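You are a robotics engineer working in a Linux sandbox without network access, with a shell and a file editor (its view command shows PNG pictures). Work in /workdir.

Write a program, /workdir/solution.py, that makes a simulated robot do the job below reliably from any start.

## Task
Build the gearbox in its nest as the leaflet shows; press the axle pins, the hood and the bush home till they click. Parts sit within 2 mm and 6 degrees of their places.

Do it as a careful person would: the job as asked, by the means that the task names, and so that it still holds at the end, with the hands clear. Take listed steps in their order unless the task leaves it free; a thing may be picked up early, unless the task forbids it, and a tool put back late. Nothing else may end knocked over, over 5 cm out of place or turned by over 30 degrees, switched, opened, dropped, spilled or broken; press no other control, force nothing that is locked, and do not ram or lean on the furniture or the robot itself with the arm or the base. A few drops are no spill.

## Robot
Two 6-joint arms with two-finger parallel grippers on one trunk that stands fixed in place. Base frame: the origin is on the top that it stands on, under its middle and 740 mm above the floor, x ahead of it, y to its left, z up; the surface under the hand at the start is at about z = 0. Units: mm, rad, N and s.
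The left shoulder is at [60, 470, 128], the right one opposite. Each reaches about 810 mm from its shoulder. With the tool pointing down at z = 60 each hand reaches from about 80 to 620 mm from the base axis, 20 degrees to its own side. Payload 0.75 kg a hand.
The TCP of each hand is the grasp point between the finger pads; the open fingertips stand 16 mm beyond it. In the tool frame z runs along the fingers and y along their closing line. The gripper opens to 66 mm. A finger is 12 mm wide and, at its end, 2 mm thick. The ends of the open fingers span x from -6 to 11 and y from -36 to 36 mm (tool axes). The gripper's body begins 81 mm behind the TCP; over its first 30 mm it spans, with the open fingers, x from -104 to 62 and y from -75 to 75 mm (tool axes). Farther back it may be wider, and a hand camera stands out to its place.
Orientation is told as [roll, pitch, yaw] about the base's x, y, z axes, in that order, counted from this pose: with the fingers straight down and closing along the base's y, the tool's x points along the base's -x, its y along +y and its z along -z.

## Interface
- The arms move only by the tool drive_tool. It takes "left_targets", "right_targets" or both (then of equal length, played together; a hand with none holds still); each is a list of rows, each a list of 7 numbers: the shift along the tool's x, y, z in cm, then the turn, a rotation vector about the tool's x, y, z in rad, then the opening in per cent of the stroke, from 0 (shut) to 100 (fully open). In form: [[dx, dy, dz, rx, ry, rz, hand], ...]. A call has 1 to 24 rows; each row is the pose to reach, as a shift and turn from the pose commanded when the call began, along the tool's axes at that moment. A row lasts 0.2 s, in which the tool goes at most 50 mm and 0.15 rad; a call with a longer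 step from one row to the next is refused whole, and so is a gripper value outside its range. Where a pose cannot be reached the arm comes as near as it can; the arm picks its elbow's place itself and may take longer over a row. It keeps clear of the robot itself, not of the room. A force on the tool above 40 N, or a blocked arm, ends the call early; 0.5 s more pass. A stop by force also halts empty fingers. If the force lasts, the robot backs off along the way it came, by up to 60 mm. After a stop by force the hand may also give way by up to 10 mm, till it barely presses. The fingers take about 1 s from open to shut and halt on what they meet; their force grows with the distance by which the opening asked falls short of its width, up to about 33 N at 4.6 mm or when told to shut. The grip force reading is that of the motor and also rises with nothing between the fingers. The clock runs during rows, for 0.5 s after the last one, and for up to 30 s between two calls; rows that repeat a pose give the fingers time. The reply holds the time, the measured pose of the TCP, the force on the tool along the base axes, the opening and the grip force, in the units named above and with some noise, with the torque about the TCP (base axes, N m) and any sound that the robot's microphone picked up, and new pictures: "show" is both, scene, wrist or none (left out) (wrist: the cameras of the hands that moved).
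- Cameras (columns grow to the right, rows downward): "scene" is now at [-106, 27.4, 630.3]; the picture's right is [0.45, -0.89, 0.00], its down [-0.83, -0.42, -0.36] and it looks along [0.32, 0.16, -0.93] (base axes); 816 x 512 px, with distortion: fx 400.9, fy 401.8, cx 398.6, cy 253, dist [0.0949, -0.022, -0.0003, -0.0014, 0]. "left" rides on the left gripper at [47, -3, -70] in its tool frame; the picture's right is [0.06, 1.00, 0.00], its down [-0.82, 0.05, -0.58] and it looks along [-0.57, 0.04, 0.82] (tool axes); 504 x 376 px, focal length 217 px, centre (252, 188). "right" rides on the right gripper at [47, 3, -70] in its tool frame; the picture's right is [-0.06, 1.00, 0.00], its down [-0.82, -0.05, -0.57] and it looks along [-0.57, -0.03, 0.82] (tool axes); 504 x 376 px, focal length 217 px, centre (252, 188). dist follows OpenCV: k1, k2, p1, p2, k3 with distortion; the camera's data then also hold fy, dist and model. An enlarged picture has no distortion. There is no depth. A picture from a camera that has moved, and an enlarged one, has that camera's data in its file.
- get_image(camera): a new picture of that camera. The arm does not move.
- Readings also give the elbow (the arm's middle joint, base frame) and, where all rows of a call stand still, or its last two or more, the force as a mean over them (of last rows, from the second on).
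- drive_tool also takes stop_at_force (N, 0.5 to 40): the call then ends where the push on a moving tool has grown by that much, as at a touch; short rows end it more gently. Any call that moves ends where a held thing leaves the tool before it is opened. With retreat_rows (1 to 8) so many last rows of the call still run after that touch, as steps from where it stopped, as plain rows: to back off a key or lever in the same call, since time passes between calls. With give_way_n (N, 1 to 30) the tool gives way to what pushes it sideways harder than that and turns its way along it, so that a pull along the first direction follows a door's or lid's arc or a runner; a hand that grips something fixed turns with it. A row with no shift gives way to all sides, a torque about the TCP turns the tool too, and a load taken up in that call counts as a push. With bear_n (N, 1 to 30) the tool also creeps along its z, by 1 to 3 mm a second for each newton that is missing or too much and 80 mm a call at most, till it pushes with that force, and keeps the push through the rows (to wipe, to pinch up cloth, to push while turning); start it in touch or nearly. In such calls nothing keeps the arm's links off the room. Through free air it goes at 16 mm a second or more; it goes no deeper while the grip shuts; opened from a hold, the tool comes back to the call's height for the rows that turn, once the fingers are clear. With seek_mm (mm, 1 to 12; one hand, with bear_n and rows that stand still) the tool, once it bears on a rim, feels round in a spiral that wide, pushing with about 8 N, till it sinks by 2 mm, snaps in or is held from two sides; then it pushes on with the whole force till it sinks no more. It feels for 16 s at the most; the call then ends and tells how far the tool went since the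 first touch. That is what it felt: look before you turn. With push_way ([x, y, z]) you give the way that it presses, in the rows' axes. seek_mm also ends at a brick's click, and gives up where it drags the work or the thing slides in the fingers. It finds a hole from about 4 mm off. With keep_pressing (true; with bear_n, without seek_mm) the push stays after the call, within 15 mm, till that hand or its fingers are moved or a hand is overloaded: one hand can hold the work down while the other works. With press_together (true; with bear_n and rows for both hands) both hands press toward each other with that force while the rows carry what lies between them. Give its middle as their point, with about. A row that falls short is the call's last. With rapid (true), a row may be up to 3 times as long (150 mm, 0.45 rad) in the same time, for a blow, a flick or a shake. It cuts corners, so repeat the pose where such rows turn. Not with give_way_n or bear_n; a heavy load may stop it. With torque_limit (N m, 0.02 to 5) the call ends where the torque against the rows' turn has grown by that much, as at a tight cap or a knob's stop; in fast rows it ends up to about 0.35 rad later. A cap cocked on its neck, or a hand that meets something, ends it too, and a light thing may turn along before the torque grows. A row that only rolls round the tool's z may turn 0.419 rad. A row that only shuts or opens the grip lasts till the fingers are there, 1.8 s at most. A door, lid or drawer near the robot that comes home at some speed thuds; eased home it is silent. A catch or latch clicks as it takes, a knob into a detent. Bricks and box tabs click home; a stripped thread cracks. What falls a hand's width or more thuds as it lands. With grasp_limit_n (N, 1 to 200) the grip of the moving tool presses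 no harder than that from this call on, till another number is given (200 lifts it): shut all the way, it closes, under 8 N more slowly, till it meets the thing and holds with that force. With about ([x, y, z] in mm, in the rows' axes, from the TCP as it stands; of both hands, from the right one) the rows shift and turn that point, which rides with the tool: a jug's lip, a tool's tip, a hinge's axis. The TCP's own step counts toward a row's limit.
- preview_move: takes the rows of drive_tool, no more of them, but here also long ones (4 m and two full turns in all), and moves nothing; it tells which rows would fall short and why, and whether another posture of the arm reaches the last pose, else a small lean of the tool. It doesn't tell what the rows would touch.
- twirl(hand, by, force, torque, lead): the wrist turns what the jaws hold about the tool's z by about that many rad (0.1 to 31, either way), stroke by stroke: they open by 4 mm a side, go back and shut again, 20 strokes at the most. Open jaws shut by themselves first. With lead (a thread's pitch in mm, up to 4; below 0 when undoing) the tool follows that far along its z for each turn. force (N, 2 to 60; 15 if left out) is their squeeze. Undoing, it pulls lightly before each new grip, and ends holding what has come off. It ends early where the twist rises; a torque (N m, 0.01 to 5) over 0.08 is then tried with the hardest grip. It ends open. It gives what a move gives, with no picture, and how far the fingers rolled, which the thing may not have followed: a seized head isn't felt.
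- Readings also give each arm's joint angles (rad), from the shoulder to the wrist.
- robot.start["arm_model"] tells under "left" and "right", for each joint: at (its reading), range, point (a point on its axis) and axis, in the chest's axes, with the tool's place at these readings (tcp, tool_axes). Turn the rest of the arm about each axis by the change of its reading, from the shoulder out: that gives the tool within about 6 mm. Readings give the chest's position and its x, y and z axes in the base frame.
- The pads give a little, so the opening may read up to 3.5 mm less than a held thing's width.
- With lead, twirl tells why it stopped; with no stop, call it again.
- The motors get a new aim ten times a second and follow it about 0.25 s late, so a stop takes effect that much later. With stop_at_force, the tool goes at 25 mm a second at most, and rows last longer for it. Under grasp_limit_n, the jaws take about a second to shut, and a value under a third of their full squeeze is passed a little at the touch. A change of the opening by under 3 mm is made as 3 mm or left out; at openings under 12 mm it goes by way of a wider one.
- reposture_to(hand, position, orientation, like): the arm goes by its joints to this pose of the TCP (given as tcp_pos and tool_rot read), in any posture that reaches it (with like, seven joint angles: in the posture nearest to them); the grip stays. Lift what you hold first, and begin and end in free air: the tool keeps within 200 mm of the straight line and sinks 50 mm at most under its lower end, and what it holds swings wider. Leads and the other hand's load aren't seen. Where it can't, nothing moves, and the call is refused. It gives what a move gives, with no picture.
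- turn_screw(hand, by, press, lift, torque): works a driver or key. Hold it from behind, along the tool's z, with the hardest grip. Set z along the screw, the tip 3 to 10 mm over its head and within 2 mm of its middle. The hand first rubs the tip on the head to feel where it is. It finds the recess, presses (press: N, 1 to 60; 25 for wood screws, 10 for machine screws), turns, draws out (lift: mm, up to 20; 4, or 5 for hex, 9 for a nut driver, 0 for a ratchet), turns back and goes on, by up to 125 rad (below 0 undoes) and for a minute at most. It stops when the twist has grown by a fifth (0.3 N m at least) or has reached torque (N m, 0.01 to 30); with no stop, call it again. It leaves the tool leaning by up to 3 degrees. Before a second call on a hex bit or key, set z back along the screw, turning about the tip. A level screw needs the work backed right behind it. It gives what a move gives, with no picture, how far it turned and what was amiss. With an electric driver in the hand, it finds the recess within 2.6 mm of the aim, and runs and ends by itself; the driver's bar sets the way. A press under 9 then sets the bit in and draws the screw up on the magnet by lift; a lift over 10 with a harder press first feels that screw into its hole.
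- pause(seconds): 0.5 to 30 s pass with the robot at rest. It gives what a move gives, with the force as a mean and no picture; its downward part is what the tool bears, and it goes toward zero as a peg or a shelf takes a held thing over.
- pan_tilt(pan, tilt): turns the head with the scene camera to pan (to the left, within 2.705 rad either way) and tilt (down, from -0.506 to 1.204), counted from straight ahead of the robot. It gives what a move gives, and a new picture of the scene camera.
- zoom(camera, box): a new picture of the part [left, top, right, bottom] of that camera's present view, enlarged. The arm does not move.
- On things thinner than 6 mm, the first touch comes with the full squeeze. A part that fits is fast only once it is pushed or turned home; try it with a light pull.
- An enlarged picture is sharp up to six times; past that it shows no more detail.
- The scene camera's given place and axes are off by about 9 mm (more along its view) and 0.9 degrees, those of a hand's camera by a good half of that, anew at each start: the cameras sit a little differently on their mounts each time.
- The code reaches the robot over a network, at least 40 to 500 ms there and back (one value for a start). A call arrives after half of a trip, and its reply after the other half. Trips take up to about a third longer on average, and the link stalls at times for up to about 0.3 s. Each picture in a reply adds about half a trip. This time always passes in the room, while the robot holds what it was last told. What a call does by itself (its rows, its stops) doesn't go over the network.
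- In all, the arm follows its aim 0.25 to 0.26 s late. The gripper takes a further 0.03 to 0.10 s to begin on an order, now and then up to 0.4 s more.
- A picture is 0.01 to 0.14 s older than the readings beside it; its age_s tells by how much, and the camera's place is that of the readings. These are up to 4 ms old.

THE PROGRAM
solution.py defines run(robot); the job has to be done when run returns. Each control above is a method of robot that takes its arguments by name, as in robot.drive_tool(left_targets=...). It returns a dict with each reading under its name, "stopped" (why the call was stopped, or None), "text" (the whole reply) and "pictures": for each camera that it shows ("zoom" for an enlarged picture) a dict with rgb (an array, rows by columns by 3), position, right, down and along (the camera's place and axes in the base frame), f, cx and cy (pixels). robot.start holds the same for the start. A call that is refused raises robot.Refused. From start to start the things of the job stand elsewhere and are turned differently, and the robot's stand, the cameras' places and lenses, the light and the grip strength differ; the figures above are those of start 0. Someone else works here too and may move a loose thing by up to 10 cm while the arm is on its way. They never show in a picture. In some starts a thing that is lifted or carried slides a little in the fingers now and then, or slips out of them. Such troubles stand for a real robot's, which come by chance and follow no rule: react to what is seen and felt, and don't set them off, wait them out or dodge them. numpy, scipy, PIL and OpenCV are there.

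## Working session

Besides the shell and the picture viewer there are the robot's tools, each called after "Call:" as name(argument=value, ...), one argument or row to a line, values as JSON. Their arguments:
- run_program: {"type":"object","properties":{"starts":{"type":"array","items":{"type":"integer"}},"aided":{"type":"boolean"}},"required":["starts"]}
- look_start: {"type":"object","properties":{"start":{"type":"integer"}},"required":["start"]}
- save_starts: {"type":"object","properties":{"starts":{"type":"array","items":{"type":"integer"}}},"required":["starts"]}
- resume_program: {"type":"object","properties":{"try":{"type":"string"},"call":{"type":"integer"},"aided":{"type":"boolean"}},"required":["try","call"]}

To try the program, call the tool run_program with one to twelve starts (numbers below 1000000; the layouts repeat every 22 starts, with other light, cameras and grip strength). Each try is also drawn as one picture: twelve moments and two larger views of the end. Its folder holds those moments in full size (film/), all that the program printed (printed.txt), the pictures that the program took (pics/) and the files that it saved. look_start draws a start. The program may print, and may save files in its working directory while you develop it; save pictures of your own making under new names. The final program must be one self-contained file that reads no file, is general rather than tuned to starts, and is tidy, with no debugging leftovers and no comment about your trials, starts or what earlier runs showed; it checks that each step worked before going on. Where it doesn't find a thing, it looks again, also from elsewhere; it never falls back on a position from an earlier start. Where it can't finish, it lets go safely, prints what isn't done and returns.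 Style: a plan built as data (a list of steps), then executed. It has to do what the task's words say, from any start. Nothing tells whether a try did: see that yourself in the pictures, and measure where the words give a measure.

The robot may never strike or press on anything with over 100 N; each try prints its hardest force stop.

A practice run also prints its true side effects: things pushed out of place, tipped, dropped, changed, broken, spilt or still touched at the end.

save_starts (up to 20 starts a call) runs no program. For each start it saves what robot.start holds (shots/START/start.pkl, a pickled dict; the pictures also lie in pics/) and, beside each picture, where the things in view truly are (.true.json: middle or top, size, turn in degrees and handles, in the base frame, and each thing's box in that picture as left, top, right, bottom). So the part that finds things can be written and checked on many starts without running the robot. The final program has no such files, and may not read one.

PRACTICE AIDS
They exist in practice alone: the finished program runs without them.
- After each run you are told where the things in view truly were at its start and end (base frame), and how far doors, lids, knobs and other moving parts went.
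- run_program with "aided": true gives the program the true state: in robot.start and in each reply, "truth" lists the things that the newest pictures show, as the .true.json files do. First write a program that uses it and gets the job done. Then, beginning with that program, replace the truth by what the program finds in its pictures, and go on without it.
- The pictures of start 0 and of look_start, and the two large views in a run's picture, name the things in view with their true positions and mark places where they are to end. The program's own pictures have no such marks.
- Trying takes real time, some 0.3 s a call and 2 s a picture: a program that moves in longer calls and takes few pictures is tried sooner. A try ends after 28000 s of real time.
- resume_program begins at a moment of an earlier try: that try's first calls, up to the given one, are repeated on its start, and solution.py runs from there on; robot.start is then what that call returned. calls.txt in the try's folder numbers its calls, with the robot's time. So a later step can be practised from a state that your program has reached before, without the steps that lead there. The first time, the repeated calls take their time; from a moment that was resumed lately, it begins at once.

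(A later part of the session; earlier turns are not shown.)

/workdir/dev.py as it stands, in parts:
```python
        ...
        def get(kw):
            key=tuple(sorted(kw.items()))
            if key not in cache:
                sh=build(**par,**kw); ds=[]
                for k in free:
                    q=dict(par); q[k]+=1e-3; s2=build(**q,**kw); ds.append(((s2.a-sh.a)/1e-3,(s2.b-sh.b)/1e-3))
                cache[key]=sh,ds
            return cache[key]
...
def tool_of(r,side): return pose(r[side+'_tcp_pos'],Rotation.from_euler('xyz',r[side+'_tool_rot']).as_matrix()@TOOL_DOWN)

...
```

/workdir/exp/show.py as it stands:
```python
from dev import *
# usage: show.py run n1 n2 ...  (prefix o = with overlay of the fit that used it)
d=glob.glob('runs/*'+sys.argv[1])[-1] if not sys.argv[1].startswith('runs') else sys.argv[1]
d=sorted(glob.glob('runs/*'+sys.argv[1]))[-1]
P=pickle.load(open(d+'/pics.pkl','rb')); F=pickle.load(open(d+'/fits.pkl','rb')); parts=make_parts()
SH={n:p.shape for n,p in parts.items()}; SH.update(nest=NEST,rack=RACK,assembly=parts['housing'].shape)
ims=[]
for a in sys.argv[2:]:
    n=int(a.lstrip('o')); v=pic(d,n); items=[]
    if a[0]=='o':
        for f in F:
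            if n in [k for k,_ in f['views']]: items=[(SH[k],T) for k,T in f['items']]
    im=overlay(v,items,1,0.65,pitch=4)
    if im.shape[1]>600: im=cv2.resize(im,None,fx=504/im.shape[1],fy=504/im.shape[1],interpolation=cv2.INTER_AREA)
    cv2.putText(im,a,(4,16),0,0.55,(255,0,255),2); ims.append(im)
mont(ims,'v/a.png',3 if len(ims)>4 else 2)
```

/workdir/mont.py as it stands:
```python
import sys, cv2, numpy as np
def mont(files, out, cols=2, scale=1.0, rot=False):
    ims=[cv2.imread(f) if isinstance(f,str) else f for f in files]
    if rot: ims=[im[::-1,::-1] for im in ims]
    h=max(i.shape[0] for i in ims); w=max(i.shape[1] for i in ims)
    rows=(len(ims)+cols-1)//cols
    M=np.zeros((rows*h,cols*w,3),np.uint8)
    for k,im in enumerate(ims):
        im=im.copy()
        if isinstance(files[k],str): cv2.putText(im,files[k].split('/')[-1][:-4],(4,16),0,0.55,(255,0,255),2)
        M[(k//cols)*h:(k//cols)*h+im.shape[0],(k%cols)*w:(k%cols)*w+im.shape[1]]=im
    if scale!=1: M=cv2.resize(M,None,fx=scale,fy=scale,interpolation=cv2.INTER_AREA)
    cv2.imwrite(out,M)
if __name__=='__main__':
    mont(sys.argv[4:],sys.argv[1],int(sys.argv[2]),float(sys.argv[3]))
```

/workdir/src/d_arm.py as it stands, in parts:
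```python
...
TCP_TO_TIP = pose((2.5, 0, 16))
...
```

```bash
cd /workdir; grep -v "settle\|creep" runs/025_start88/out.txt | cut -c1-190 | sed -n 13,150p
```

```text
  nest [ 76.62 -29.79   0.74] 89.98 [array([ -4.,  -2.,  15., -10.,  12.,  -4.]), array([-15., -12.,  15.,  28.,  11.,  -7.])]
  res [1.53 0.66 0.63 0.55 0.44 0.06]
== find the parts call 52 clock 72.0
  search housing [0.62 0.6 ] [  11.97 -171.26    1.46] 178.98 1.29
  search motor [0.36 0.19] [ 103.24 -203.36    3.89] -78.24 1.92
  search driver board [0.69 0.68] [188.77 -16.71   2.93] 43.46 1.66
  search output gear [0.44 0.47] [196.71 215.39   5.04] -1.47 0.98
  search hood [0.77 0.64] [-118.08  224.53    5.03] 15.85 1.49
  search bush [0.71 0.74] [222.87 -83.13   1.55] -0.69 2.11
  search white gear [0.61 0.64] [130.12 201.12  13.76] 6.37 2.09
  search yellow gear [0.49 0.54] [131.24 262.41  13.55] -0.61 3.23
  search red gear [0.42 0.48] [129.86 140.94  12.29] 5.77 2.29
== clear the nest call 52 clock 72.0
== set the housing into the nest call 52 clock 72.0
  plan right 7.36 pitch 12.03 shift [-42.   0.] twist [87.82  2.36]
  sight housing [0.54 0.54 0.54] 0.7 0.56 [   8.21 -170.83    4.4 ] 0.18 [-3.77  0.44  2.94 -1.24 -0.79 -0.3 ] pic 40
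  plan right 7.31 pitch 12.03 shift [-42.   0.] twist [86.8   2.36]
  again 0.66 [-0.06 -0.29  0.25 -0.1  -0.06  0.04] pic 43
  shut 56.9 [-0.14  0.23  0.4   0.38 -0.01 -0.02]
  held 0.64 1000 [ 0.31 -0.13 -0.17  0.25 -0.17 -0.18] pic 45
  held 0.6 1000 [ 0.05  0.02 -0.07  0.01  0.03  0.01] pic 47
  asm 0.71 702 [-0.2   0.31 -0.57 -0.04 -0.01  0.24]
  hover [-0.28  0.04  4.97  0.34  0.01 -0.12] entry 5.9 (0, 0)
  sunk [-0.58  0.24  1.01  0.06  0.06 -0.11] [-0.5 -5.2  3. ]
  down [-0.72  0.8   1.22  0.23  0.   -0.13] [ 1.  -8.7 10.4]
  wiggled [-0.77  0.86  1.05  0.11  0.06 -0.11] [  0.2 -14.3  18.9]
  asm 0.66 1000 [-0.22  0.33 -0.26 -0.03  0.    0.08]
  seat 0.6 977 [-0.6   0.48  0.31 -0.01  0.47  0.02] pic 49
== press the first axle pin home call 91 clock 131.8
  search rack of pins [0.87 0.83] [ 39.68 167.93  -0.51] 91.27 12.17
  plan left 2.99 pitch 0.0 shift [0. 0.] twist [34.63 29.09]
  sight rack 0.74 pin 0.88 [ 36.85 164.09   5.08] [-3.65 -4.    8.87 -5.13 11.34 -0.76] pic 68
  plan left 2.63 pitch 0.0 shift [0. 0.] twist [18.81 29.09]
  again 0.89 [-0.54  0.18 -0.01  0.24 -0.36  0.1 ] pic 71
  shut 2.4 [-0.65 -0.45  0.38  0.04  0.22  0.17]
  held 0.72 75 [ 0.54  0.07  0.25 -0.01  0.61  0.  ] pic 73
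  held 0.71 72 [-0.13 -0.06  0.28  0.2  -0.16 -0.  ] pic 75
  asm 0.65 866 [ 0.75 -0.79 -0.12  0.02 -0.18 -0.23]
  hover [ 0.03 -0.75  6.04 -0.45  0.2  -0.  ] entry 4.05 (0, 0)
  sunk [0.6  1.12 1.33 0.14 0.21 0.12] [ 0.1 -5.1  4.1]
  down [ 0.95 -1.09  0.71 -0.04  0.31  0.12] [-0.2 14.6  8.8]
   ! 144 drive_tool None snap []
  press 6 [ 1.66 -1.53 -0.84 -0.02  0.13 -0.22] [-0.4 -7.3 17.8]
== press the second axle pin home call 148 clock 183.2
  plan left 1.63 pitch 0.0 shift [0. 0.] twist [ 4.25 42.92]
  sight rack 0.83 pin 0.87 [ 35.51 163.78   4.83] [-1.34 -0.29 -0.27  0.06 -0.29 -0.12] pic 76
  plan left 1.63 pitch 0.0 shift [0. 0.] twist [ 4.39 42.92]
  again 0.89 [-0.09  0.08 -0.22  0.09  0.04  0.03] pic 79
  shut 2.6 [-0.22 -0.56 -0.18 -0.04  0.1   0.04]
  held 0.8 77 [ 0.74  0.01  0.09  0.15  0.92 -0.  ] pic 81
  held 0.77 80 [-0.03  0.03  0.   -0.05 -0.13  0.  ] pic 83
  asm 0.64 897 [ 1.56 -1.53 -0.18 -0.01  0.18 -0.03]
  hover [0.33 0.23 8.73 0.68 0.25 0.  ] entry 8.8 (0, 0)
  sunk [ 0.28  0.38  8.64  0.76  0.33 -0.05] [-0.8  5.6  4.7]
  held 0.81 78 [ 0.21 -0.    0.08  0.02  0.89 -0.  ] pic 85
  asm 0.68 914 [ 1.4  -1.17 -0.06  0.25  0.35  0.07]
  hover [ 0.55  0.74  8.14  1.21  0.72 -0.27] entry 8.8 (-0.9, 0)
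  sunk [ 0.6   0.9   6.25  1.29  0.64 -0.27] [2.1 1.7 3.5]
  down [ 0.52  0.92  5.86  1.33  0.6  -0.27] [1.3 2.4 5.2]
  press 6 [ 2.38 -0.66  4.08  1.58  0.95 -0.43] [ 1.  -0.5  8.5]
   ! 207 drive_tool None snap []
  press 11 [ 1.61 -0.14 -1.17  1.87  0.91 -0.61] [ 0.1 -0.1 15.6]
== press the third axle pin home call 211 clock 251.9
  plan left 4.62 pitch 12.03 shift [0. 0.] twist [ 4.95 74.03]
  sight rack 0.78 pin 0.83 [ 35.26 163.64   4.23] [-0.3  -0.12 -0.73 -0.03  0.12  0.06] pic 86
  plan left 4.61 pitch 12.03 shift [0. 0.] twist [ 5.06 74.03]
  again 0.9 [-0.28 -0.06  0.07  0.04  0.08 -0.06] pic 89
  shut 2.6 [-0.8   0.18 -0.04 -0.12 -0.2  -0.03]
  held 0.79 72 [ 1.33  0.11  0.18 -0.13  0.58 -0.  ] pic 91
  held 0.78 71 [ 0.02 -0.03 -0.03  0.06  0.03 -0.  ] pic 93
  asm 0.69 796 [ 1.66  0.38 -0.67 -0.31  0.17 -0.11]
  hover [-0.37  0.08 13.31  1.23 -0.05  0.1 ] entry 13.45 (0, 0)
  sunk [-0.37  0.64 10.86  1.51 -0.07  0.16] [-1.   6.5  3. ]
  down [-0.36  0.57  5.2   2.25  0.1   0.13] [ 0.3 -0.4  8.1]
  press 6 [1.77 0.27 2.64 2.09 0.41 0.17] [-0.8  4.6 11.6]
   ! 253 drive_tool None snap []
  press 11 [ 1.51  0.45 -1.1   2.31  0.59  0.24] [-0.2  2.3 16.5]
== lay the motor into its pocket call 257 clock 302.5
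  plan right 5.83 pitch 0.0 shift [0. 0.] twist [-158.98    3.61]
  sight motor [0.29 0.29 0.29] 0.79 0.34 [ 102.05 -206.53    4.9 ] 0.4 [-1.2  -3.17  1.01 -2.07 -0.93 -0.22] pic 94
  plan right 5.87 pitch 0.0 shift [0. 0.] twist [-159.39    3.61]
  again 0.74 [-0.01 -0.19 -0.43 -0.22  0.06  0.01] pic 97
  shut 18.7 [-0.56  0.2  -0.14 -0.25 -0.07 -0.08]
  held 0.73 688 [-0.03 -0.04 -0.26 -0.12 -0.12 -0.61] pic 99
  held 0.74 697 [-0.05 -0.05  0.01  0.03 -0.14  0.01] pic 101
  asm 0.62 715 [-0.23  0.83 -0.33 -0.06  0.06  0.09]
  hover [-0.63  0.85  5.37 -0.02  0.01  0.32] entry 5.6 (0, 0)
  sunk [-0.63 -0.52  4.51 -0.42 -0.05  0.33] [-0.1 -9.7  5.5]
  down [-0.72 -0.47  0.29 -0.83 -0.05  0.21] [ 0.6 -7.7 10. ]
  asm 0.56 916 [ 0.79  0.77 -0.35  0.    0.23  0.09]
  seat 0.77 616 [-0.32 -0.17  1.41 -0.43 -0.73  0.55] pic 103
== set the driver board on its studs call 301 clock 353.4
  plan right 0.67 pitch 0.0 shift [0. 0.] twist [-30.67   0.22]
  sight driver board [0.65 0.64 0.63] 0.85 0.67 [191.13 -17.75   0.71] 0.24 [ 2.36 -1.05 -2.22 -1.25 -1.39  0.14] pic 104
  plan right 0.66 pitch 0.0 shift [0. 0.] twist [-30.24   0.22]
  again 0.81 [ 0.15  0.17 -0.34 -0.16 -0.09 -0.16] pic 107
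  shut 10.8 [ 0.74 -0.64  0.47 -0.11  0.01 -0.08]
  held 0.72 453 [ 0.13 -0.03  0.22 -0.1  -0.27  0.18] pic 109
  held 0.69 453 [-0.18  0.01  0.26  0.06 -0.21 -0.11] pic 111
  asm 0.56 830 [ 0.14  0.63  0.   -0.41 -0.03  0.08]
  hover [ 0.22 -0.    4.62  0.32 -0.32 -0.14] entry 5.1 (0, 0)
  sunk [ 0.81 -1.03  1.78 -0.2  -0.56 -0.08] [ 0.2 -5.9  1.7]
  down [ 0.65 -0.18 -0.81 -0.08 -0.56 -0.09] [-0.2 -2.3 13.2]
  asm 0.57 926 [ 0.36  0.34  0.26 -0.61 -0.37 -0.02]
  seat 0.78 437 [ 0.48  0.87 -1.02  0.56  0.08 -0.15] pic 113
== put the white gear on its pin call 341 clock 393.3
  plan left 7.24 pitch 12.03 shift [0. 0.] twist [ 6.79 29.09]
  sight white gear [0.63 0.48 0.48] 0.9 0.66 [115.58 199.85  12.5 ] 0.5 [-14.53  -1.27  -1.26  -1.95   1.55   0.39] pic 114
  plan left 7.17 pitch 12.03 shift [0. 0.] twist [-4.85 29.09]
  again 0.89 [-0.5  -0.32  0.01 -0.01 -0.21 -0.05] pic 117
  shut 10.6 [ 0.57  0.45 -0.21  0.43 -0.09 -0.11]
  held 0.9 478 [ 1.03  0.    0.11  0.39 -0.19 -0.08] pic 119
  held 0.88 470 [-0.03  0.    0.07 -0.17  0.07 -0.01] pic 121
  asm 0.67 718 [ 1.74 -1.39 -0.54 -0.34  0.42 -0.17]
  hover [ 0.02 -0.21 19.35  0.8  -0.13 -0.  ] entry 19.95 (0, 0)
  sunk [ 0.37 -0.19 16.24  0.76 -0.29  0.03] [ 0.  -4.8  2.8]
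   ! 375 drive_tool None pop []
  down [ 0.92 -0.94  0.29  1.87  0.1  -0.03] [-0.4  5.  10.8]
   ! 380 drive_tool None snap []
  asm 0.61 1000 [ 2.04 -2.05 -0.57 -0.14  0.23  0.21]
  seat 0.85 527 [ 0.02 -0.07  0.14 -0.2  -0.75 13.32] pic 123
  asm 0.69 957 [ 1.82 -1.75  0.02 -0.08  0.62  0.14]
  seat 0.77 49 [ 0.    0.03 -0.25  0.12 -0.23 -0.01] pic 125
  asm 0.63 703 [ 1.37 -2.11 -0.08 -0.03  0.31 -0.08]
  press 6 [-0.88 -0.39 -0.04  0.16 -0.52 -0.11] [ 0.1 -5.9 16.9]
  press 11 [-0.99  0.36 -0.12  0.34 -0.49 -0.11] [-0.5  6.6 17.4]
  press 16 [-1.21  0.45 -0.22  0.31 -0.43 -0.22] [ -1.  -10.4  33.8]
   ! 408 drive_tool None None ["left hand out of reach, approached as far as the arm can: row 3 (row 3: the arm would meet the robot's body; short by 5.0 mm and 0.017 rad)"]
  press 21 [-1.4   0.45 -0.22  0.31 -0.43 -0.22] [-0.1  7.7 30.3]
  asm 0.66 473 [ 1.14 -0.83 -0.4  -0.28 -0.   -0.48]
  seat 0.0 0 [0. 0. 0. 0. 0. 0.] pic 129
SETBACK the pin 1 is not in its seat
  asm 0.64 926 [ 1.55 -0.87 -0.6  -0.06  0.01 -0.13]
  seat 0.81 23 [-0.08  0.02  2.87 -0.15 -0.33  0.  ] pic 131
  asm 0.64 701 [ 1.42 -0.87 -0.52 -0.11  0.06 -0.34]
  press 6 [-1.04 -1.65  0.33  0.44  0.31 -0.02] [ 0.   2.1 15.2]
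  press 11 [-1.85 -1.35 -0.07  0.42  0.36 -0.02] [-1.1 -7.  25.4]
  press 16 [-2.29 -1.82 -0.2   0.15  0.47 -0.03] [ -0.2 -10.8  34.9]
```

View /workdir/runs/025_start88/film.png

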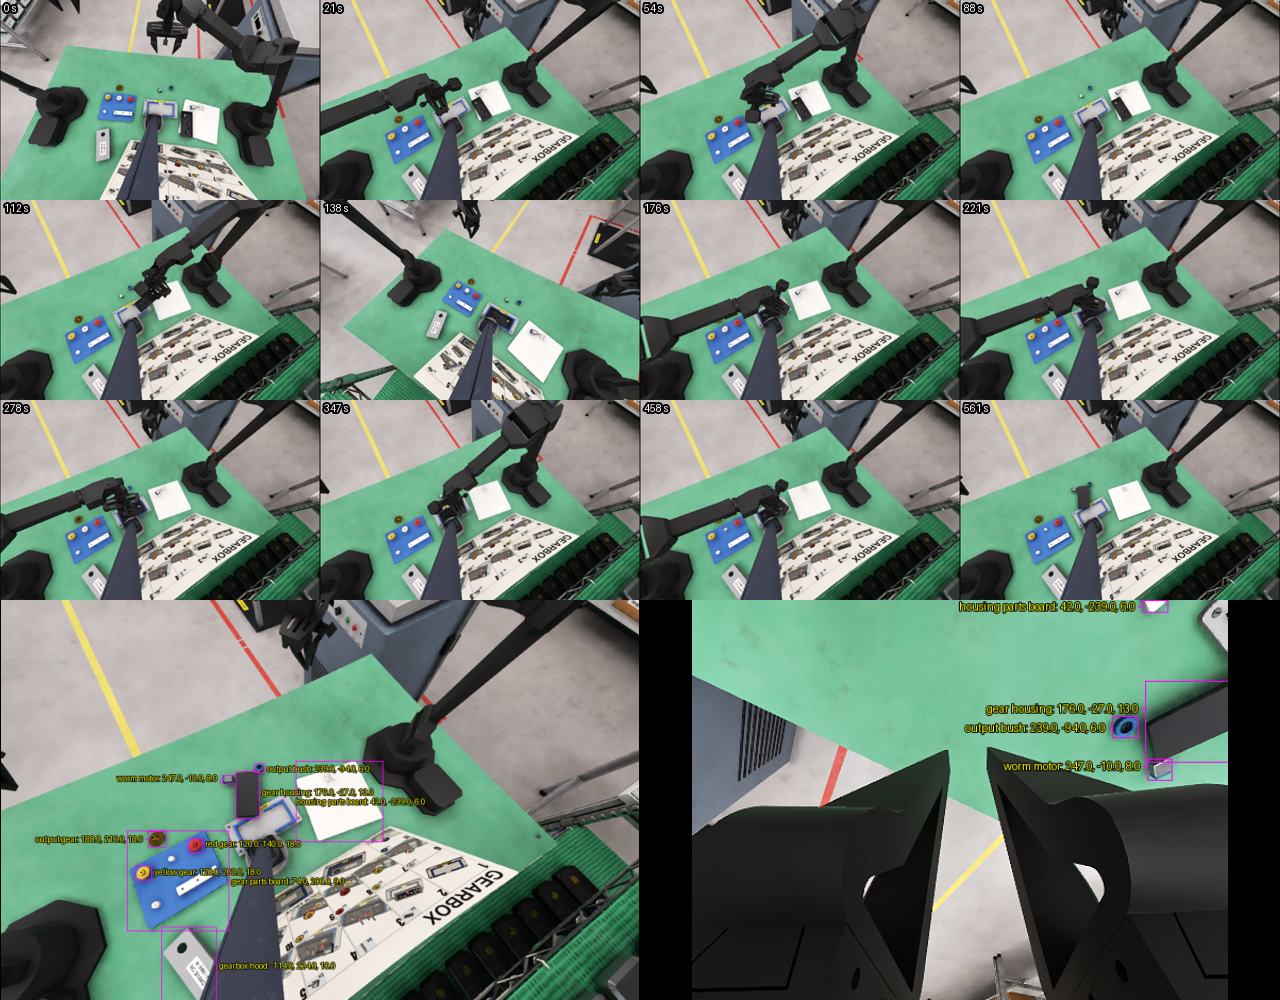

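```bash
cd /workdir && grep -v "settle\|creep" runs/025_start88/out.txt | cut -c1-210 | sed -n 151,200p; for s in 91 92; do echo ---- $s; grep -v "settle\|creep" runs/025_start$s/out.txt | cut -c1-170 | sed -n '/white gear on/,$p' | head -32; done
```

```text
   ! 440 drive_tool None None ["left hand out of reach, approached as far as the arm can: row 3 (row 3: the arm would meet the robot's body; short by 5.0 mm and 0.017 rad)"]
  press 21 [-2.39 -1.18 -0.29  0.28  0.48 -0.03] [ 0.3  0.9 32.8]
  asm 0.55 677 [ 1.66 -1.21 -0.14 -0.43  0.43 -0.13]
  seat 0.48 11 [ 0.03 -0.01  1.03  0.11  0.2   0.02] pic 135
SETBACK the pin 1 is not in its seat
   ! 446 drive_tool None pop, thud []
  asm 0.11 957 [ 0.99 -0.38  0.01  0.02 -0.05 -0.27]
  seat 0.02 49 [ 0.04  0.07 -0.96 -0.47  0.29  0.02] pic 137
SETBACK the pin 1 is not in its seat
  asm 0.13 849 [ 1.23 -1.24  0.18  0.02  0.   -0.26]
  seat 0.04 25 [ 0.03  0.03  4.53 -0.1   0.09  0.02] pic 139
SETBACK the pin 1 is not in its seat
  asm 0.12 970 [ 1.45 -1.38  0.06 -0.02 -0.16 -0.28]
  seat 0.01 53 [-0.03  0.02 -0.54 -0.12 -0.07  0.01] pic 141
SETBACK the pin 1 is not in its seat
== end call 461 cpu 48.13
---- 91
== put the white gear on its pin call 406 clock 514.0
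  plan left 0.01 pitch 0.0 shift [0. 0.] twist [-5.27 -6.93]
  sight white gear [0.69 0.69 0.67] 0.89 0.8 [177.92 240.58  12.99] 0.19 [ 1.74 -5.64  0.79 -0.45 -0.01  0.04] pic 126
  plan left 0.01 pitch 0.0 shift [0. 0.] twist [-5.   -6.93]
  again 0.89 [-0.2   0.   -0.27 -0.12  0.04 -0.06] pic 129
  shut 10.4 [ 0.16 -0.25  0.71  0.31 -0.01 -0.14]
  held 0.85 482 [-0.66  0.03 -0.07  0.16 -0.1  -0.07] pic 131
  held 0.85 480 [ 0.04  0.   -0.1  -0.05  0.14  0.01] pic 133
  asm 0.59 603 [-0.26  0.13 -0.17 -0.03  0.73  0.16]
  hover [ 0.29  0.07 20.42  0.32  0.01  0.15] entry 19.95 (0, 0)
  sunk [ 0.17  0.67 18.25  0.49  0.02  0.13] [-1.3  5.   4.8]
   ! 439 drive_tool None pop []
   ! 440 drive_tool None snap []
  down [ 0.76 -1.76 -0.01  0.95  0.    0.39] [ 0.5  4.2 12.6]
   ! 445 drive_tool None pop []
   ! 446 drive_tool None snap []
  asm 0.56 923 [-0.21 -0.64 -0.35  0.09  0.62  0.2 ]
  seat 0.86 589 [-0.05 -0.33  0.57 -0.2  -0.49  0.38] pic 135
  asm 0.52 826 [ 0.32 -0.64  0.63  0.17  0.83 -0.02]
  seat 0.0 0 [0. 0. 0. 0. 0. 0.] pic 137
SETBACK the pin 1 is not in its seat
  asm 0.53 801 [ 0.17 -0.86  0.56  0.12  0.85 -0.18]
  seat 0.0 0 [0. 0. 0. 0. 0. 0.] pic 139
SETBACK the pin 1 is not in its seat
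  asm 0.55 813 [ 0.2  -0.67  0.88  0.19  0.75 -0.03]
  seat 0.0 0 [0. 0. 0. 0. 0. 0.] pic 141
SETBACK the pin 1 is not in its seat
  asm 0.54 784 [ 0.14 -0.85  0.71  0.09  0.93 -0.09]
  seat 0.43 13 [ 0.06 -0.06 -1.46  0.19  0.06 -0.01] pic 143
SETBACK the pin 1 is not in its seat
  asm 0.52 773 [ 0.2  -1.01  1.11 -0.05  0.72 -0.09]
  seat 0.0 0 [0. 0. 0. 0. 0. 0.] pic 145
---- 92
== put the white gear on its pin call 337 clock 376.4
  plan left 0.26 pitch 0.0 shift [0. 0.] twist [  6.51 -52.11]
  sight white gear [0.6  0.6  0.59] 0.87 0.71 [162.03 213.1   12.48] 0.17 [-1.32 -1.25  1.06  1.45  0.97 14.29] pic 116
  plan left 0.25 pitch 0.0 shift [0. 0.] twist [  6.15 -52.11]
  again 0.84 [-0.17 -0.06 -0.16  0.04  0.09 -0.08] pic 119
  shut 10.6 [ 0.54  0.35  0.42  0.17 -0.11 -0.02]
  held 0.85 500 [ 0.01  0.03  0.05  0.01 -0.03 -0.03] pic 121
  held 0.85 496 [ 0.01 -0.01 -0.02  0.1  -0.06  0.01] pic 123
  asm 0.52 741 [-1.11  0.05  0.57 -0.02 -0.27 -0.15]
  hover [ 0.32 -0.16 19.26  0.58  0.59 -0.  ] entry 19.95 (0, 0)
   ! 370 drive_tool None pop []
  sunk [ 0.37  1.76 16.04  1.07  0.54 -0.02] [-0.7  5.8  0.2]
  down [ 1.03  0.23  0.14  1.88  0.53 -0.09] [-1.1  9.2  6.5]
  asm 0.49 982 [-1.37  0.12  0.68  0.02 -0.35 -0.21]
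  seat 0.83 588 [-0.04  0.38  0.38 -0.43  0.27  0.02] pic 125
  asm 0.49 939 [-0.47  0.25 -0.69 -0.11 -0.63 -0.28]
  seat 0.0 0 [-0.32 -0.   -0.7   0.02 -1.42 -0.04] pic 127
SETBACK the pin 1 is not in its seat
  asm 0.45 934 [-0.25 -0.74 -0.44 -0.14 -0.61 -0.06]
  seat 0.0 0 [0. 0. 0. 0. 0. 0.] pic 129
SETBACK the pin 1 is not in its seat
  asm 0.48 917 [-0.18  0.17 -0.52 -0.12 -0.61 -0.24]
  seat 0.27 35 [-0.26  0.05  7.24 -0.15  0.18 -0.14] pic 131
SETBACK the pin 1 is not in its seat
  asm 0.47 921 [-0.18 -0.15 -0.31 -0.12 -0.34 -0.41]
  seat 0.0 0 [-0.36 -0.01 -1.13  0.06 -1.38 -0.05] pic 133
SETBACK the pin 1 is not in its seat
  asm 0.5 942 [-0.1   0.3  -0.42 -0.19 -0.58 -0.36]
  seat 0.42 13 [-0.53  0.    0.69 -0.02 -2.02  0.06] pic 135
SETBACK the pin 1 is not in its seat
== end call 415 cpu 46.03
```

```bash
cd /workdir && cat > exp/calls.py <<'E'
from dev import *
d=sorted(glob.glob('runs/*'+sys.argv[1]))[-1]; side=sys.argv[2]; L=pickle.load(open(d+'/log.pkl','rb'))
for n in range(int(sys.argv[3]),int(sys.argv[4])+1):
    e=L[n-1]; r=e['r']
    if e['call']!='drive_tool': print(n,e['call'],r.get('heard') or ''); continue
    rows=list(e['args'].values())[0]; T=tool_of(r,side)@TCP_TO_TIP
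    print(n,list(e['args'])[0][0],len(rows),'tip',T[:3,3].round(1),'rot',np.degrees(r[side+'_tool_rot']).round(1),'F',r[side+'_wrist_force'],'open',r[side+'_opening'],round(rows[-1][6]*.66,1),r[side+'_finger_force'],r.get('heard') or '',r.get('stopped') or '')
E
./r exp/calls.py 025_start88 left 434 447; ./r exp/calls.py 025_start92 left 366 380;  ./r exp/calls.py 025_start91 left 434 447; grep -v "settle\|creep" runs/025_start90/out.txt | cut -c1-170 | sed -n '/lay the motor/,$p' | head -50
```

```text
434 l 3 tip [ 64.7 -53.   41.5] rot [ -1.1  -0.8 -60.3] F [-0.2, 5.5, 0.2] open 0.0 0.0 26.0  
435 l 3 tip [ 64.8 -53.3  38.8] rot [ -1.1  -0.7 -60.3] F [-0.4, 11.6, -0.5] open 0.0 0.0 25.9  
436 l 3 tip [ 64.8 -53.   38.7] rot [ -1.   -0.4 -60.3] F [-0.7, 14.1, 1.1] open 0.0 0.0 25.6  
437 l 6 tip [ 64.2 -53.7  38.4] rot [ -1.3  -0.5 -60.3] F [0.0, 2.1, 15.2] open 0.0 0.0 26.0  
438 l 6 tip [ 63.4 -53.4  38. ] rot [ -1.4  -0.5 -60.3] F [-1.1, -7.0, 25.4] open 0.0 0.0 25.5  
439 l 6 tip [ 63.  -53.9  37.9] rot [ -1.6  -0.7 -60.3] F [-0.2, -10.8, 34.9] open 0.0 0.0 25.4  
440 l 6 tip [ 62.9 -53.3  37.8] rot [ -1.5  -0.6 -60.3] F [0.3, 0.9, 32.8] open 0.0 0.0 25.9  
441 l 1 tip [ 62.9 -53.3  37.8] rot [ -1.5  -0.6 -60.3] F [-0.8, 1.4, 32.3] open 0.0 0.0 26.0  
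442 l 5 tip [ 63.8 -46.   35.5] rot [  0.    2.1 -60.2] F [-0.5, -10.9, 6.3] open 0.0 0.0 26.8  
443 get_image 
444 zoom 
445 l 5 tip [ 64.  -42.9  47.7] rot [  1.    4.1 -60.2] F [-0.7, 7.8, 0.9] open 0.0 0.0 26.7  
446 l 20 tip [301.2 292.7 205.2] rot [  0.6  -0.4 -34.5] F [0.9, -1.1, 2.1] open 0.0 0.0 26.2 pop, thud 
447 preview_move 
366 l 3 tip [114.4   2.2  46.1] rot [  -1.6   -2.8 -130.6] F [-0.4, 7.0, 0.0] open 10.6 0.0 33.0  
367 l 3 tip [114.3   2.2  46. ] rot [  -1.6   -2.8 -130.6] F [0.2, 1.7, 1.3] open 10.6 0.0 32.9  
368 l 3 tip [114.3   2.2  45.8] rot [  -1.6   -2.8 -130.6] F [-0.8, 5.0, 1.2] open 10.6 0.0 32.1  
369 l 3 tip [114.5   2.3  44.9] rot [  -1.5   -2.8 -130.6] F [0.8, 0.5, 3.2] open 10.6 0.0 32.7  
370 l 3 tip [114.3   4.   42.5] rot [  -1.9   -2.4 -130.6] F [-0.7, 5.8, 0.2] open 10.6 0.0 33.5 pop 
371 l 3 tip [114.4   3.9  39.6] rot [  -2.1   -2.2 -130.6] F [-1.6, 7.9, 2.5] open 10.6 0.0 33.0  
372 l 3 tip [114.7   3.   35.9] rot [  -2.1   -2.1 -130.6] F [-1.4, 8.3, 0.7] open 10.6 0.0 33.0  
373 l 3 tip [114.8   3.3  34.6] rot [  -2.2   -2.  -130.7] F [0.0, 6.5, 4.0] open 10.6 0.0 33.2  
374 l 3 tip [114.8   2.8  30.1] rot [  -2.3   -1.8 -130.6] F [1.3, -2.1, 4.0] open 10.6 0.0 32.8  
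375 l 3 tip [115.1   2.5  26.6] rot [  -2.4   -1.8 -130.6] F [-0.1, 9.8, 2.1] open 10.6 0.0 32.7  
376 l 3 tip [115.1   2.3  26.5] rot [  -2.4   -1.8 -130.6] F [-1.1, 9.2, 6.5] open 10.6 0.0 32.9  
377 l 1 tip [115.3   2.3  26.7] rot [  -2.4   -1.7 -130.6] F [0.6, 1.9, -0.7] open 10.6 0.0 32.6  
378 l 1 tip [115.4   2.2  26.8] rot [  -2.4   -1.7 -130.7] F [0.4, 1.8, -1.1] open 17.4 17.0 0.1  
379 l 4 tip [114.9   2.7  33.8] rot [  -2.6   -1.5 -130.9] F [-0.1, -3.1, -1.4] open 17.4 17.0 0.0  
380 l 4 tip [114.    3.3  54.6] rot [  -2.8   -1.4 -131.2] F [0.8, -5.7, -0.3] open 17.4 17.0 0.0  
434 l 3 tip [110.9   2.1  50.8] rot [ -6.5  -2.4 -86.4] F [-1.2, 1.2, -0.8] open 10.4 0.0 32.9  
435 l 3 tip [111.1   0.9  48.5] rot [ -6.7  -2.6 -86.3] F [0.4, -0.6, 2.5] open 10.4 0.0 33.1  
436 l 3 tip [111.9   2.7  46.8] rot [ -6.8  -2.1 -86.2] F [0.9, 2.0, 1.5] open 10.4 0.0 32.8  
437 l 3 tip [111.6   3.2  45.1] rot [ -6.8  -2.  -86.2] F [-0.2, 0.7, 2.9] open 10.4 0.0 33.3  
438 l 3 tip [111.8   3.2  44.6] rot [ -6.8  -1.9 -86.2] F [-1.3, 5.0, 4.8] open 10.4 0.0 32.8  
439 l 3 tip [111.8   3.5  40. ] rot [ -6.8  -1.5 -86.2] F [0.1, -1.1, 4.5] open 10.4 0.0 33.1 pop 
440 l 3 tip [112.3   2.4  35.6] rot [ -6.8  -1.6 -86.2] F [0.5, -1.9, 4.6] open 10.4 0.0 33.2 snap 
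441 l 3 tip [112.6   1.6  31.3] rot [ -6.8  -1.4 -86.1] F [-0.3, 1.2, 2.5] open 10.4 0.0 33.2  
442 l 3 tip [112.7   0.8  27.9] rot [ -6.7  -1.4 -85.8] F [0.3, 1.6, 3.5] open 10.4 0.0 33.2  
443 l 3 tip [112.7   0.7  26.5] rot [ -6.7  -1.4 -85.7] F [-0.5, 5.5, 6.0] open 10.4 0.0 33.2  
444 l 3 tip [112.8   0.6  26.4] rot [ -6.7  -1.4 -85.7] F [0.5, 4.2, 12.6] open 10.4 0.0 33.1  
445 l 1 tip [112.9   0.6  26.7] rot [ -6.7  -1.4 -85.7] F [0.0, 1.4, -2.0] open 10.4 0.0 33.1 pop 
446 l 1 tip [112.7   0.   26.6] rot [ -6.8  -1.6 -85.7] F [1.4, -7.9, 1.0] open 17.4 17.0 0.1 snap 
447 l 4 tip [111.8   1.2  33.4] rot [ -7.   -1.3 -85.7] F [-1.3, 7.7, -2.1] open 17.4 17.0 0.1  
== lay the motor into its pocket call 306 clock 349.6
ASIDE motor None 0.03
  plan right 0.49 pitch 0.0 shift [0. 0.] twist [-14.04 -71.22]
  sight motor [0.55 0.55 0.55] 0.81 0.65 [  72.47 -275.05    0.48] 3.33 [ 1.44 -3.21 -2.02  1.72  0.58  0.02] pic 102
  plan right 0.5 pitch 0.0 shift [0. 0.] twist [-13.53 -71.22]
  again 0.77 [-0.02 -0.4   0.01  0.27  0.04  0.03] pic 105
  shut 18.6 [ 0.07 -0.16  0.57 -0.21  0.09 -0.06]
   ! 343 drive_tool stopped in row 20 (right hand): the held thing left the tool; the commanded pose is now the measured one None []
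SETBACK the motor slipped out of the fingers
  search motor [0.31 0.31] [206.32   9.69   6.42] 43.51 4.75
  search motor [0.31 0.31 0.34 0.33] [207.98  13.13   0.36] 42.24 6.81
  plan left 5.91 pitch 24.06 shift [0. 0.] twist [-66.22  -4.28]
  sight motor [0.25 0.24 0.24] 0.33 0.22 [201.32   0.78  -8.34] 3.22 [ -6.66 -12.36  -8.7   -0.31  -3.99   8.99] pic 140
SETBACK the motor is not where it was
  search motor [0.31 0.31] [205.79   9.19   9.09] 45.83 2.93
  search motor [0.31 0.31 0.36 0.32] [208.06  13.13   0.62] 42.34 6.35
  plan left 5.89 pitch 24.06 shift [0. 0.] twist [-66.04  -4.28]
  sight motor [0.26 0.25 0.24] 0.33 0.2 [206.22   5.     2.08] 9.7 [-1.84 -8.13  1.47 -2.79  2.43  9.99] pic 176
SETBACK the motor is not where it was
  search motor [0.31 0.32] [209.3   10.28   3.1 ] 43.44 4.22
  search motor [0.31 0.32 0.35 0.33] [206.49  13.98   2.78] 41.68 7.3
  plan left 5.81 pitch 24.06 shift [0. 0.] twist [-66.7   -4.28]
  sight motor [0.24 0.24 0.24] 0.29 0.18 [205.67   4.78   1.63] 13.25 [-0.82 -9.19 -1.15 -6.62  4.68 10.53] pic 212
SETBACK the motor is not where it was
  search motor [0.31 0.33] [206.57   9.8    6.27] 43.55 4.41
  search motor [0.31 0.33 0.34 0.34] [210.17   6.5    1.27] 44.05 4.53
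  plan left 5.73 pitch 24.06 shift [0. 0.] twist [-63.95  -4.28]
  sight motor [0.25 0.25 0.24] 0.29 0.18 [204.9    3.7   -0.15] 9.42 [-5.27 -2.79 -1.42  0.12  5.96  6.75] pic 248
SETBACK the motor is not where it was
== end call 509 cpu 68.53
```

```bash
cd /workdir && ./r exp/calls.py 025_start90 right 334 346; ./r exp/show.py 025_start90 140 141 o141 176
```

```text
334 zoom 
335 preview_move 
336 preview_move 
337 r 8 tip [  72.4 -277.6   19.6] rot [-0.1 -2.7 72.1] F [1.4, 2.4, -2.9] open 33.0 33.0 0.0  
338 get_image 
339 zoom 
340 r 5 tip [  71.7 -277.3    7.8] rot [-0.1 -3.  72.1] F [1.5, 4.6, -1.8] open 33.0 33.0 0.0  
341 r 1 tip [  71.9 -276.8    8.6] rot [ 0.3 -3.1 72.1] F [-1.0, 6.1, 0.3] open 18.6 0.0 32.9  
342 r 6 tip [  71.  -276.2   23.4] rot [ 0.7 -4.1 72.2] F [-0.5, -5.3, -0.6] open 18.6 0.0 33.0  
343 r 20 tip [215.7  -0.7  27.3] rot [-1.   1.  -0.7] F [2.4, 6.6, 2.0] open 0.0 0.0 25.7  stopped in row 20 (right hand): the held thing left the tool; the commanded pose is now the measured one
344 r 5 tip [215.7   0.1  53.3] rot [-1.4  1.2 -0.6] F [3.6, 11.0, 1.0] open 0.0 0.0 25.5  
345 r 16 tip [ 295.  -300.5  203.4] rot [ 1.1 -0.8 33.7] F [1.2, 0.5, 2.8] open 0.0 0.0 26.0  
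346 pan_tilt 
```

View /workdir/v/a.png

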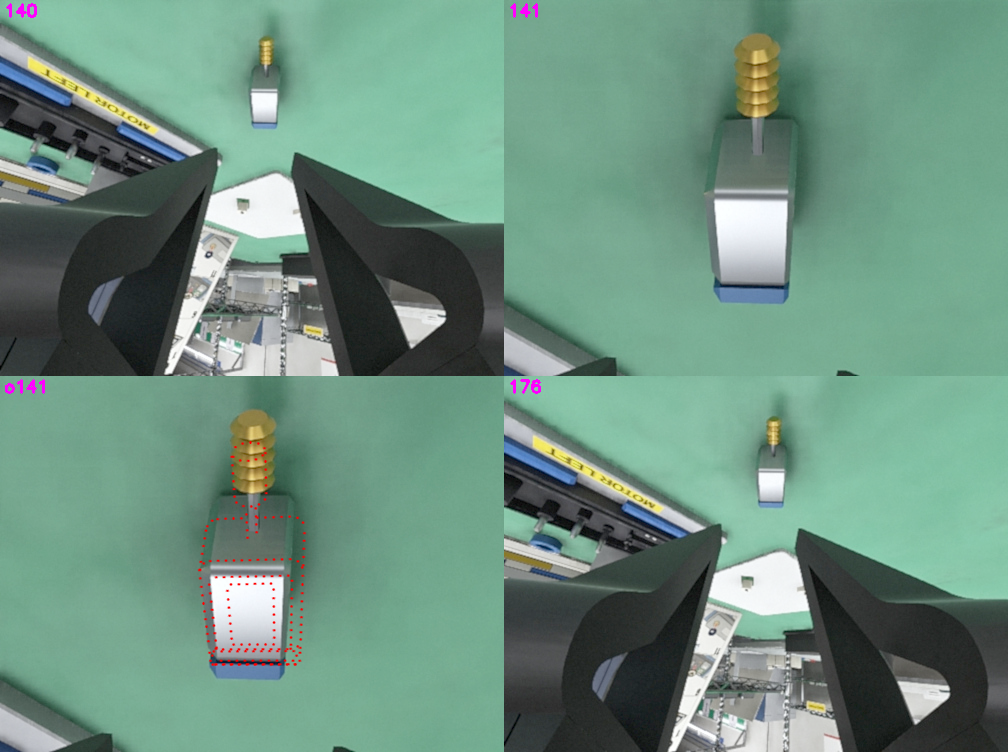

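```bash
cd /workdir && cut -c1-150 runs/025_start92/out.txt | sed -n '/white gear on/,$p' | sed -n 8,45p; grep -h "hover" runs/025_*/out.txt | awk '{gsub(/\[|\]/," "); print $4-$9}' | tr '\n' ' '; python3 -c "
import pickle;s=pickle.load(open('shots/'+__import__('os').listdir('shots')[0]+'/start.pkl','rb'));print(s['arm_model']['left']['range'])"
```

```text
  shut 10.6 [ 0.54  0.35  0.42  0.17 -0.11 -0.02]
  held 0.85 500 [ 0.01  0.03  0.05  0.01 -0.03 -0.03] pic 121
      settle [ 2.13 -2.95 -0.61 -1.25 -0.18  0.  ]
      settle [-0.35  0.84  0.09 -0.35  0.09 -0.07]
  held 0.85 496 [ 0.01 -0.01 -0.02  0.1  -0.06  0.01] pic 123
  asm 0.52 741 [-1.11  0.05  0.57 -0.02 -0.27 -0.15]
      settle [-0.03  0.4   0.11 -0.4  -0.46  0.  ]
      creep 2.69 1.23 [117.5    5.58]
      creep 1.46 0.4 [117.59   5.8 ]
      creep 1.05 2.94 [117.31   6.89]
      settle [-0.65  0.24  0.18 -0.48 -0.5   0.  ] 1
      settle [-0.66  0.26  0.28 -0.47 -0.5   0.  ] 1
      settle [-0.43  0.24  0.39 -0.53 -0.58 -0.  ] 1
      settle [-0.33  0.26  0.49 -0.52 -0.58  0.  ] 1
      settle [-0.34  0.3   0.69 -0.5  -0.58  0.  ] 1
  hover [ 0.32 -0.16 19.26  0.58  0.59 -0.  ] entry 19.95 (0, 0)
      creep 2.31 0.89 [117.19   7.01]
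   ! 370 drive_tool None pop []
      creep 1.42 2.33 [117.03   8.8 ]
  sunk [ 0.37  1.76 16.04  1.07  0.54 -0.02] [-0.7  5.8  0.2]
      creep 3.5 2.87 [117.12   8.73]
      creep 3.5 3.69 [117.38   7.88]
      creep 3.5 1.28 [117.48   8.14]
      creep 3.5 4.45 [117.47   7.73]
      creep 3.5 3.51 [117.7    7.41]
      creep 3.24 0.1 [117.7    7.21]
  down [ 1.03  0.23  0.14  1.88  0.53 -0.09] [-1.1  9.2  6.5]
  asm 0.49 982 [-1.37  0.12  0.68  0.02 -0.35 -0.21]
  seat 0.83 588 [-0.04  0.38  0.38 -0.43  0.27  0.02] pic 125
  asm 0.49 939 [-0.47  0.25 -0.69 -0.11 -0.63 -0.28]
  seat 0.0 0 [-0.32 -0.   -0.7   0.02 -1.42 -0.04] pic 127
SETBACK the pin 1 is not in its seat
  asm 0.45 934 [-0.25 -0.74 -0.44 -0.14 -0.61 -0.06]
  seat 0.0 0 [0. 0. 0. 0. 0. 0.] pic 129
SETBACK the pin 1 is not in its seat
  asm 0.48 917 [-0.18  0.17 -0.52 -0.12 -0.61 -0.24]
  seat 0.27 35 [-0.26  0.05  7.24 -0.15  0.18 -0.14] pic 131
SETBACK the pin 1 is not in its seat
-0.93 1.99 -0.07 -0.66 -0.14 -0.23 -0.48 -0.6 1.96 -0.9 0.36 0.02 0.59 -1.15 1.33 -0.37 -1.3 0.47 -0.39 -0.48 2.18 -0.32 -0.4 1.14 0.47 0.32 0.64 0.09 1.03 -0.25 1.78 -0.24 -0.97 -0.69 [[-3.05433, 3.05433], [-1.81514, 1.22173], [0.0, 0.0], [0.03491, 3.10669], [-3.05433, 3.05433], [-1.8326, 2.19911], [-3.05433, 3.05433]]
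```

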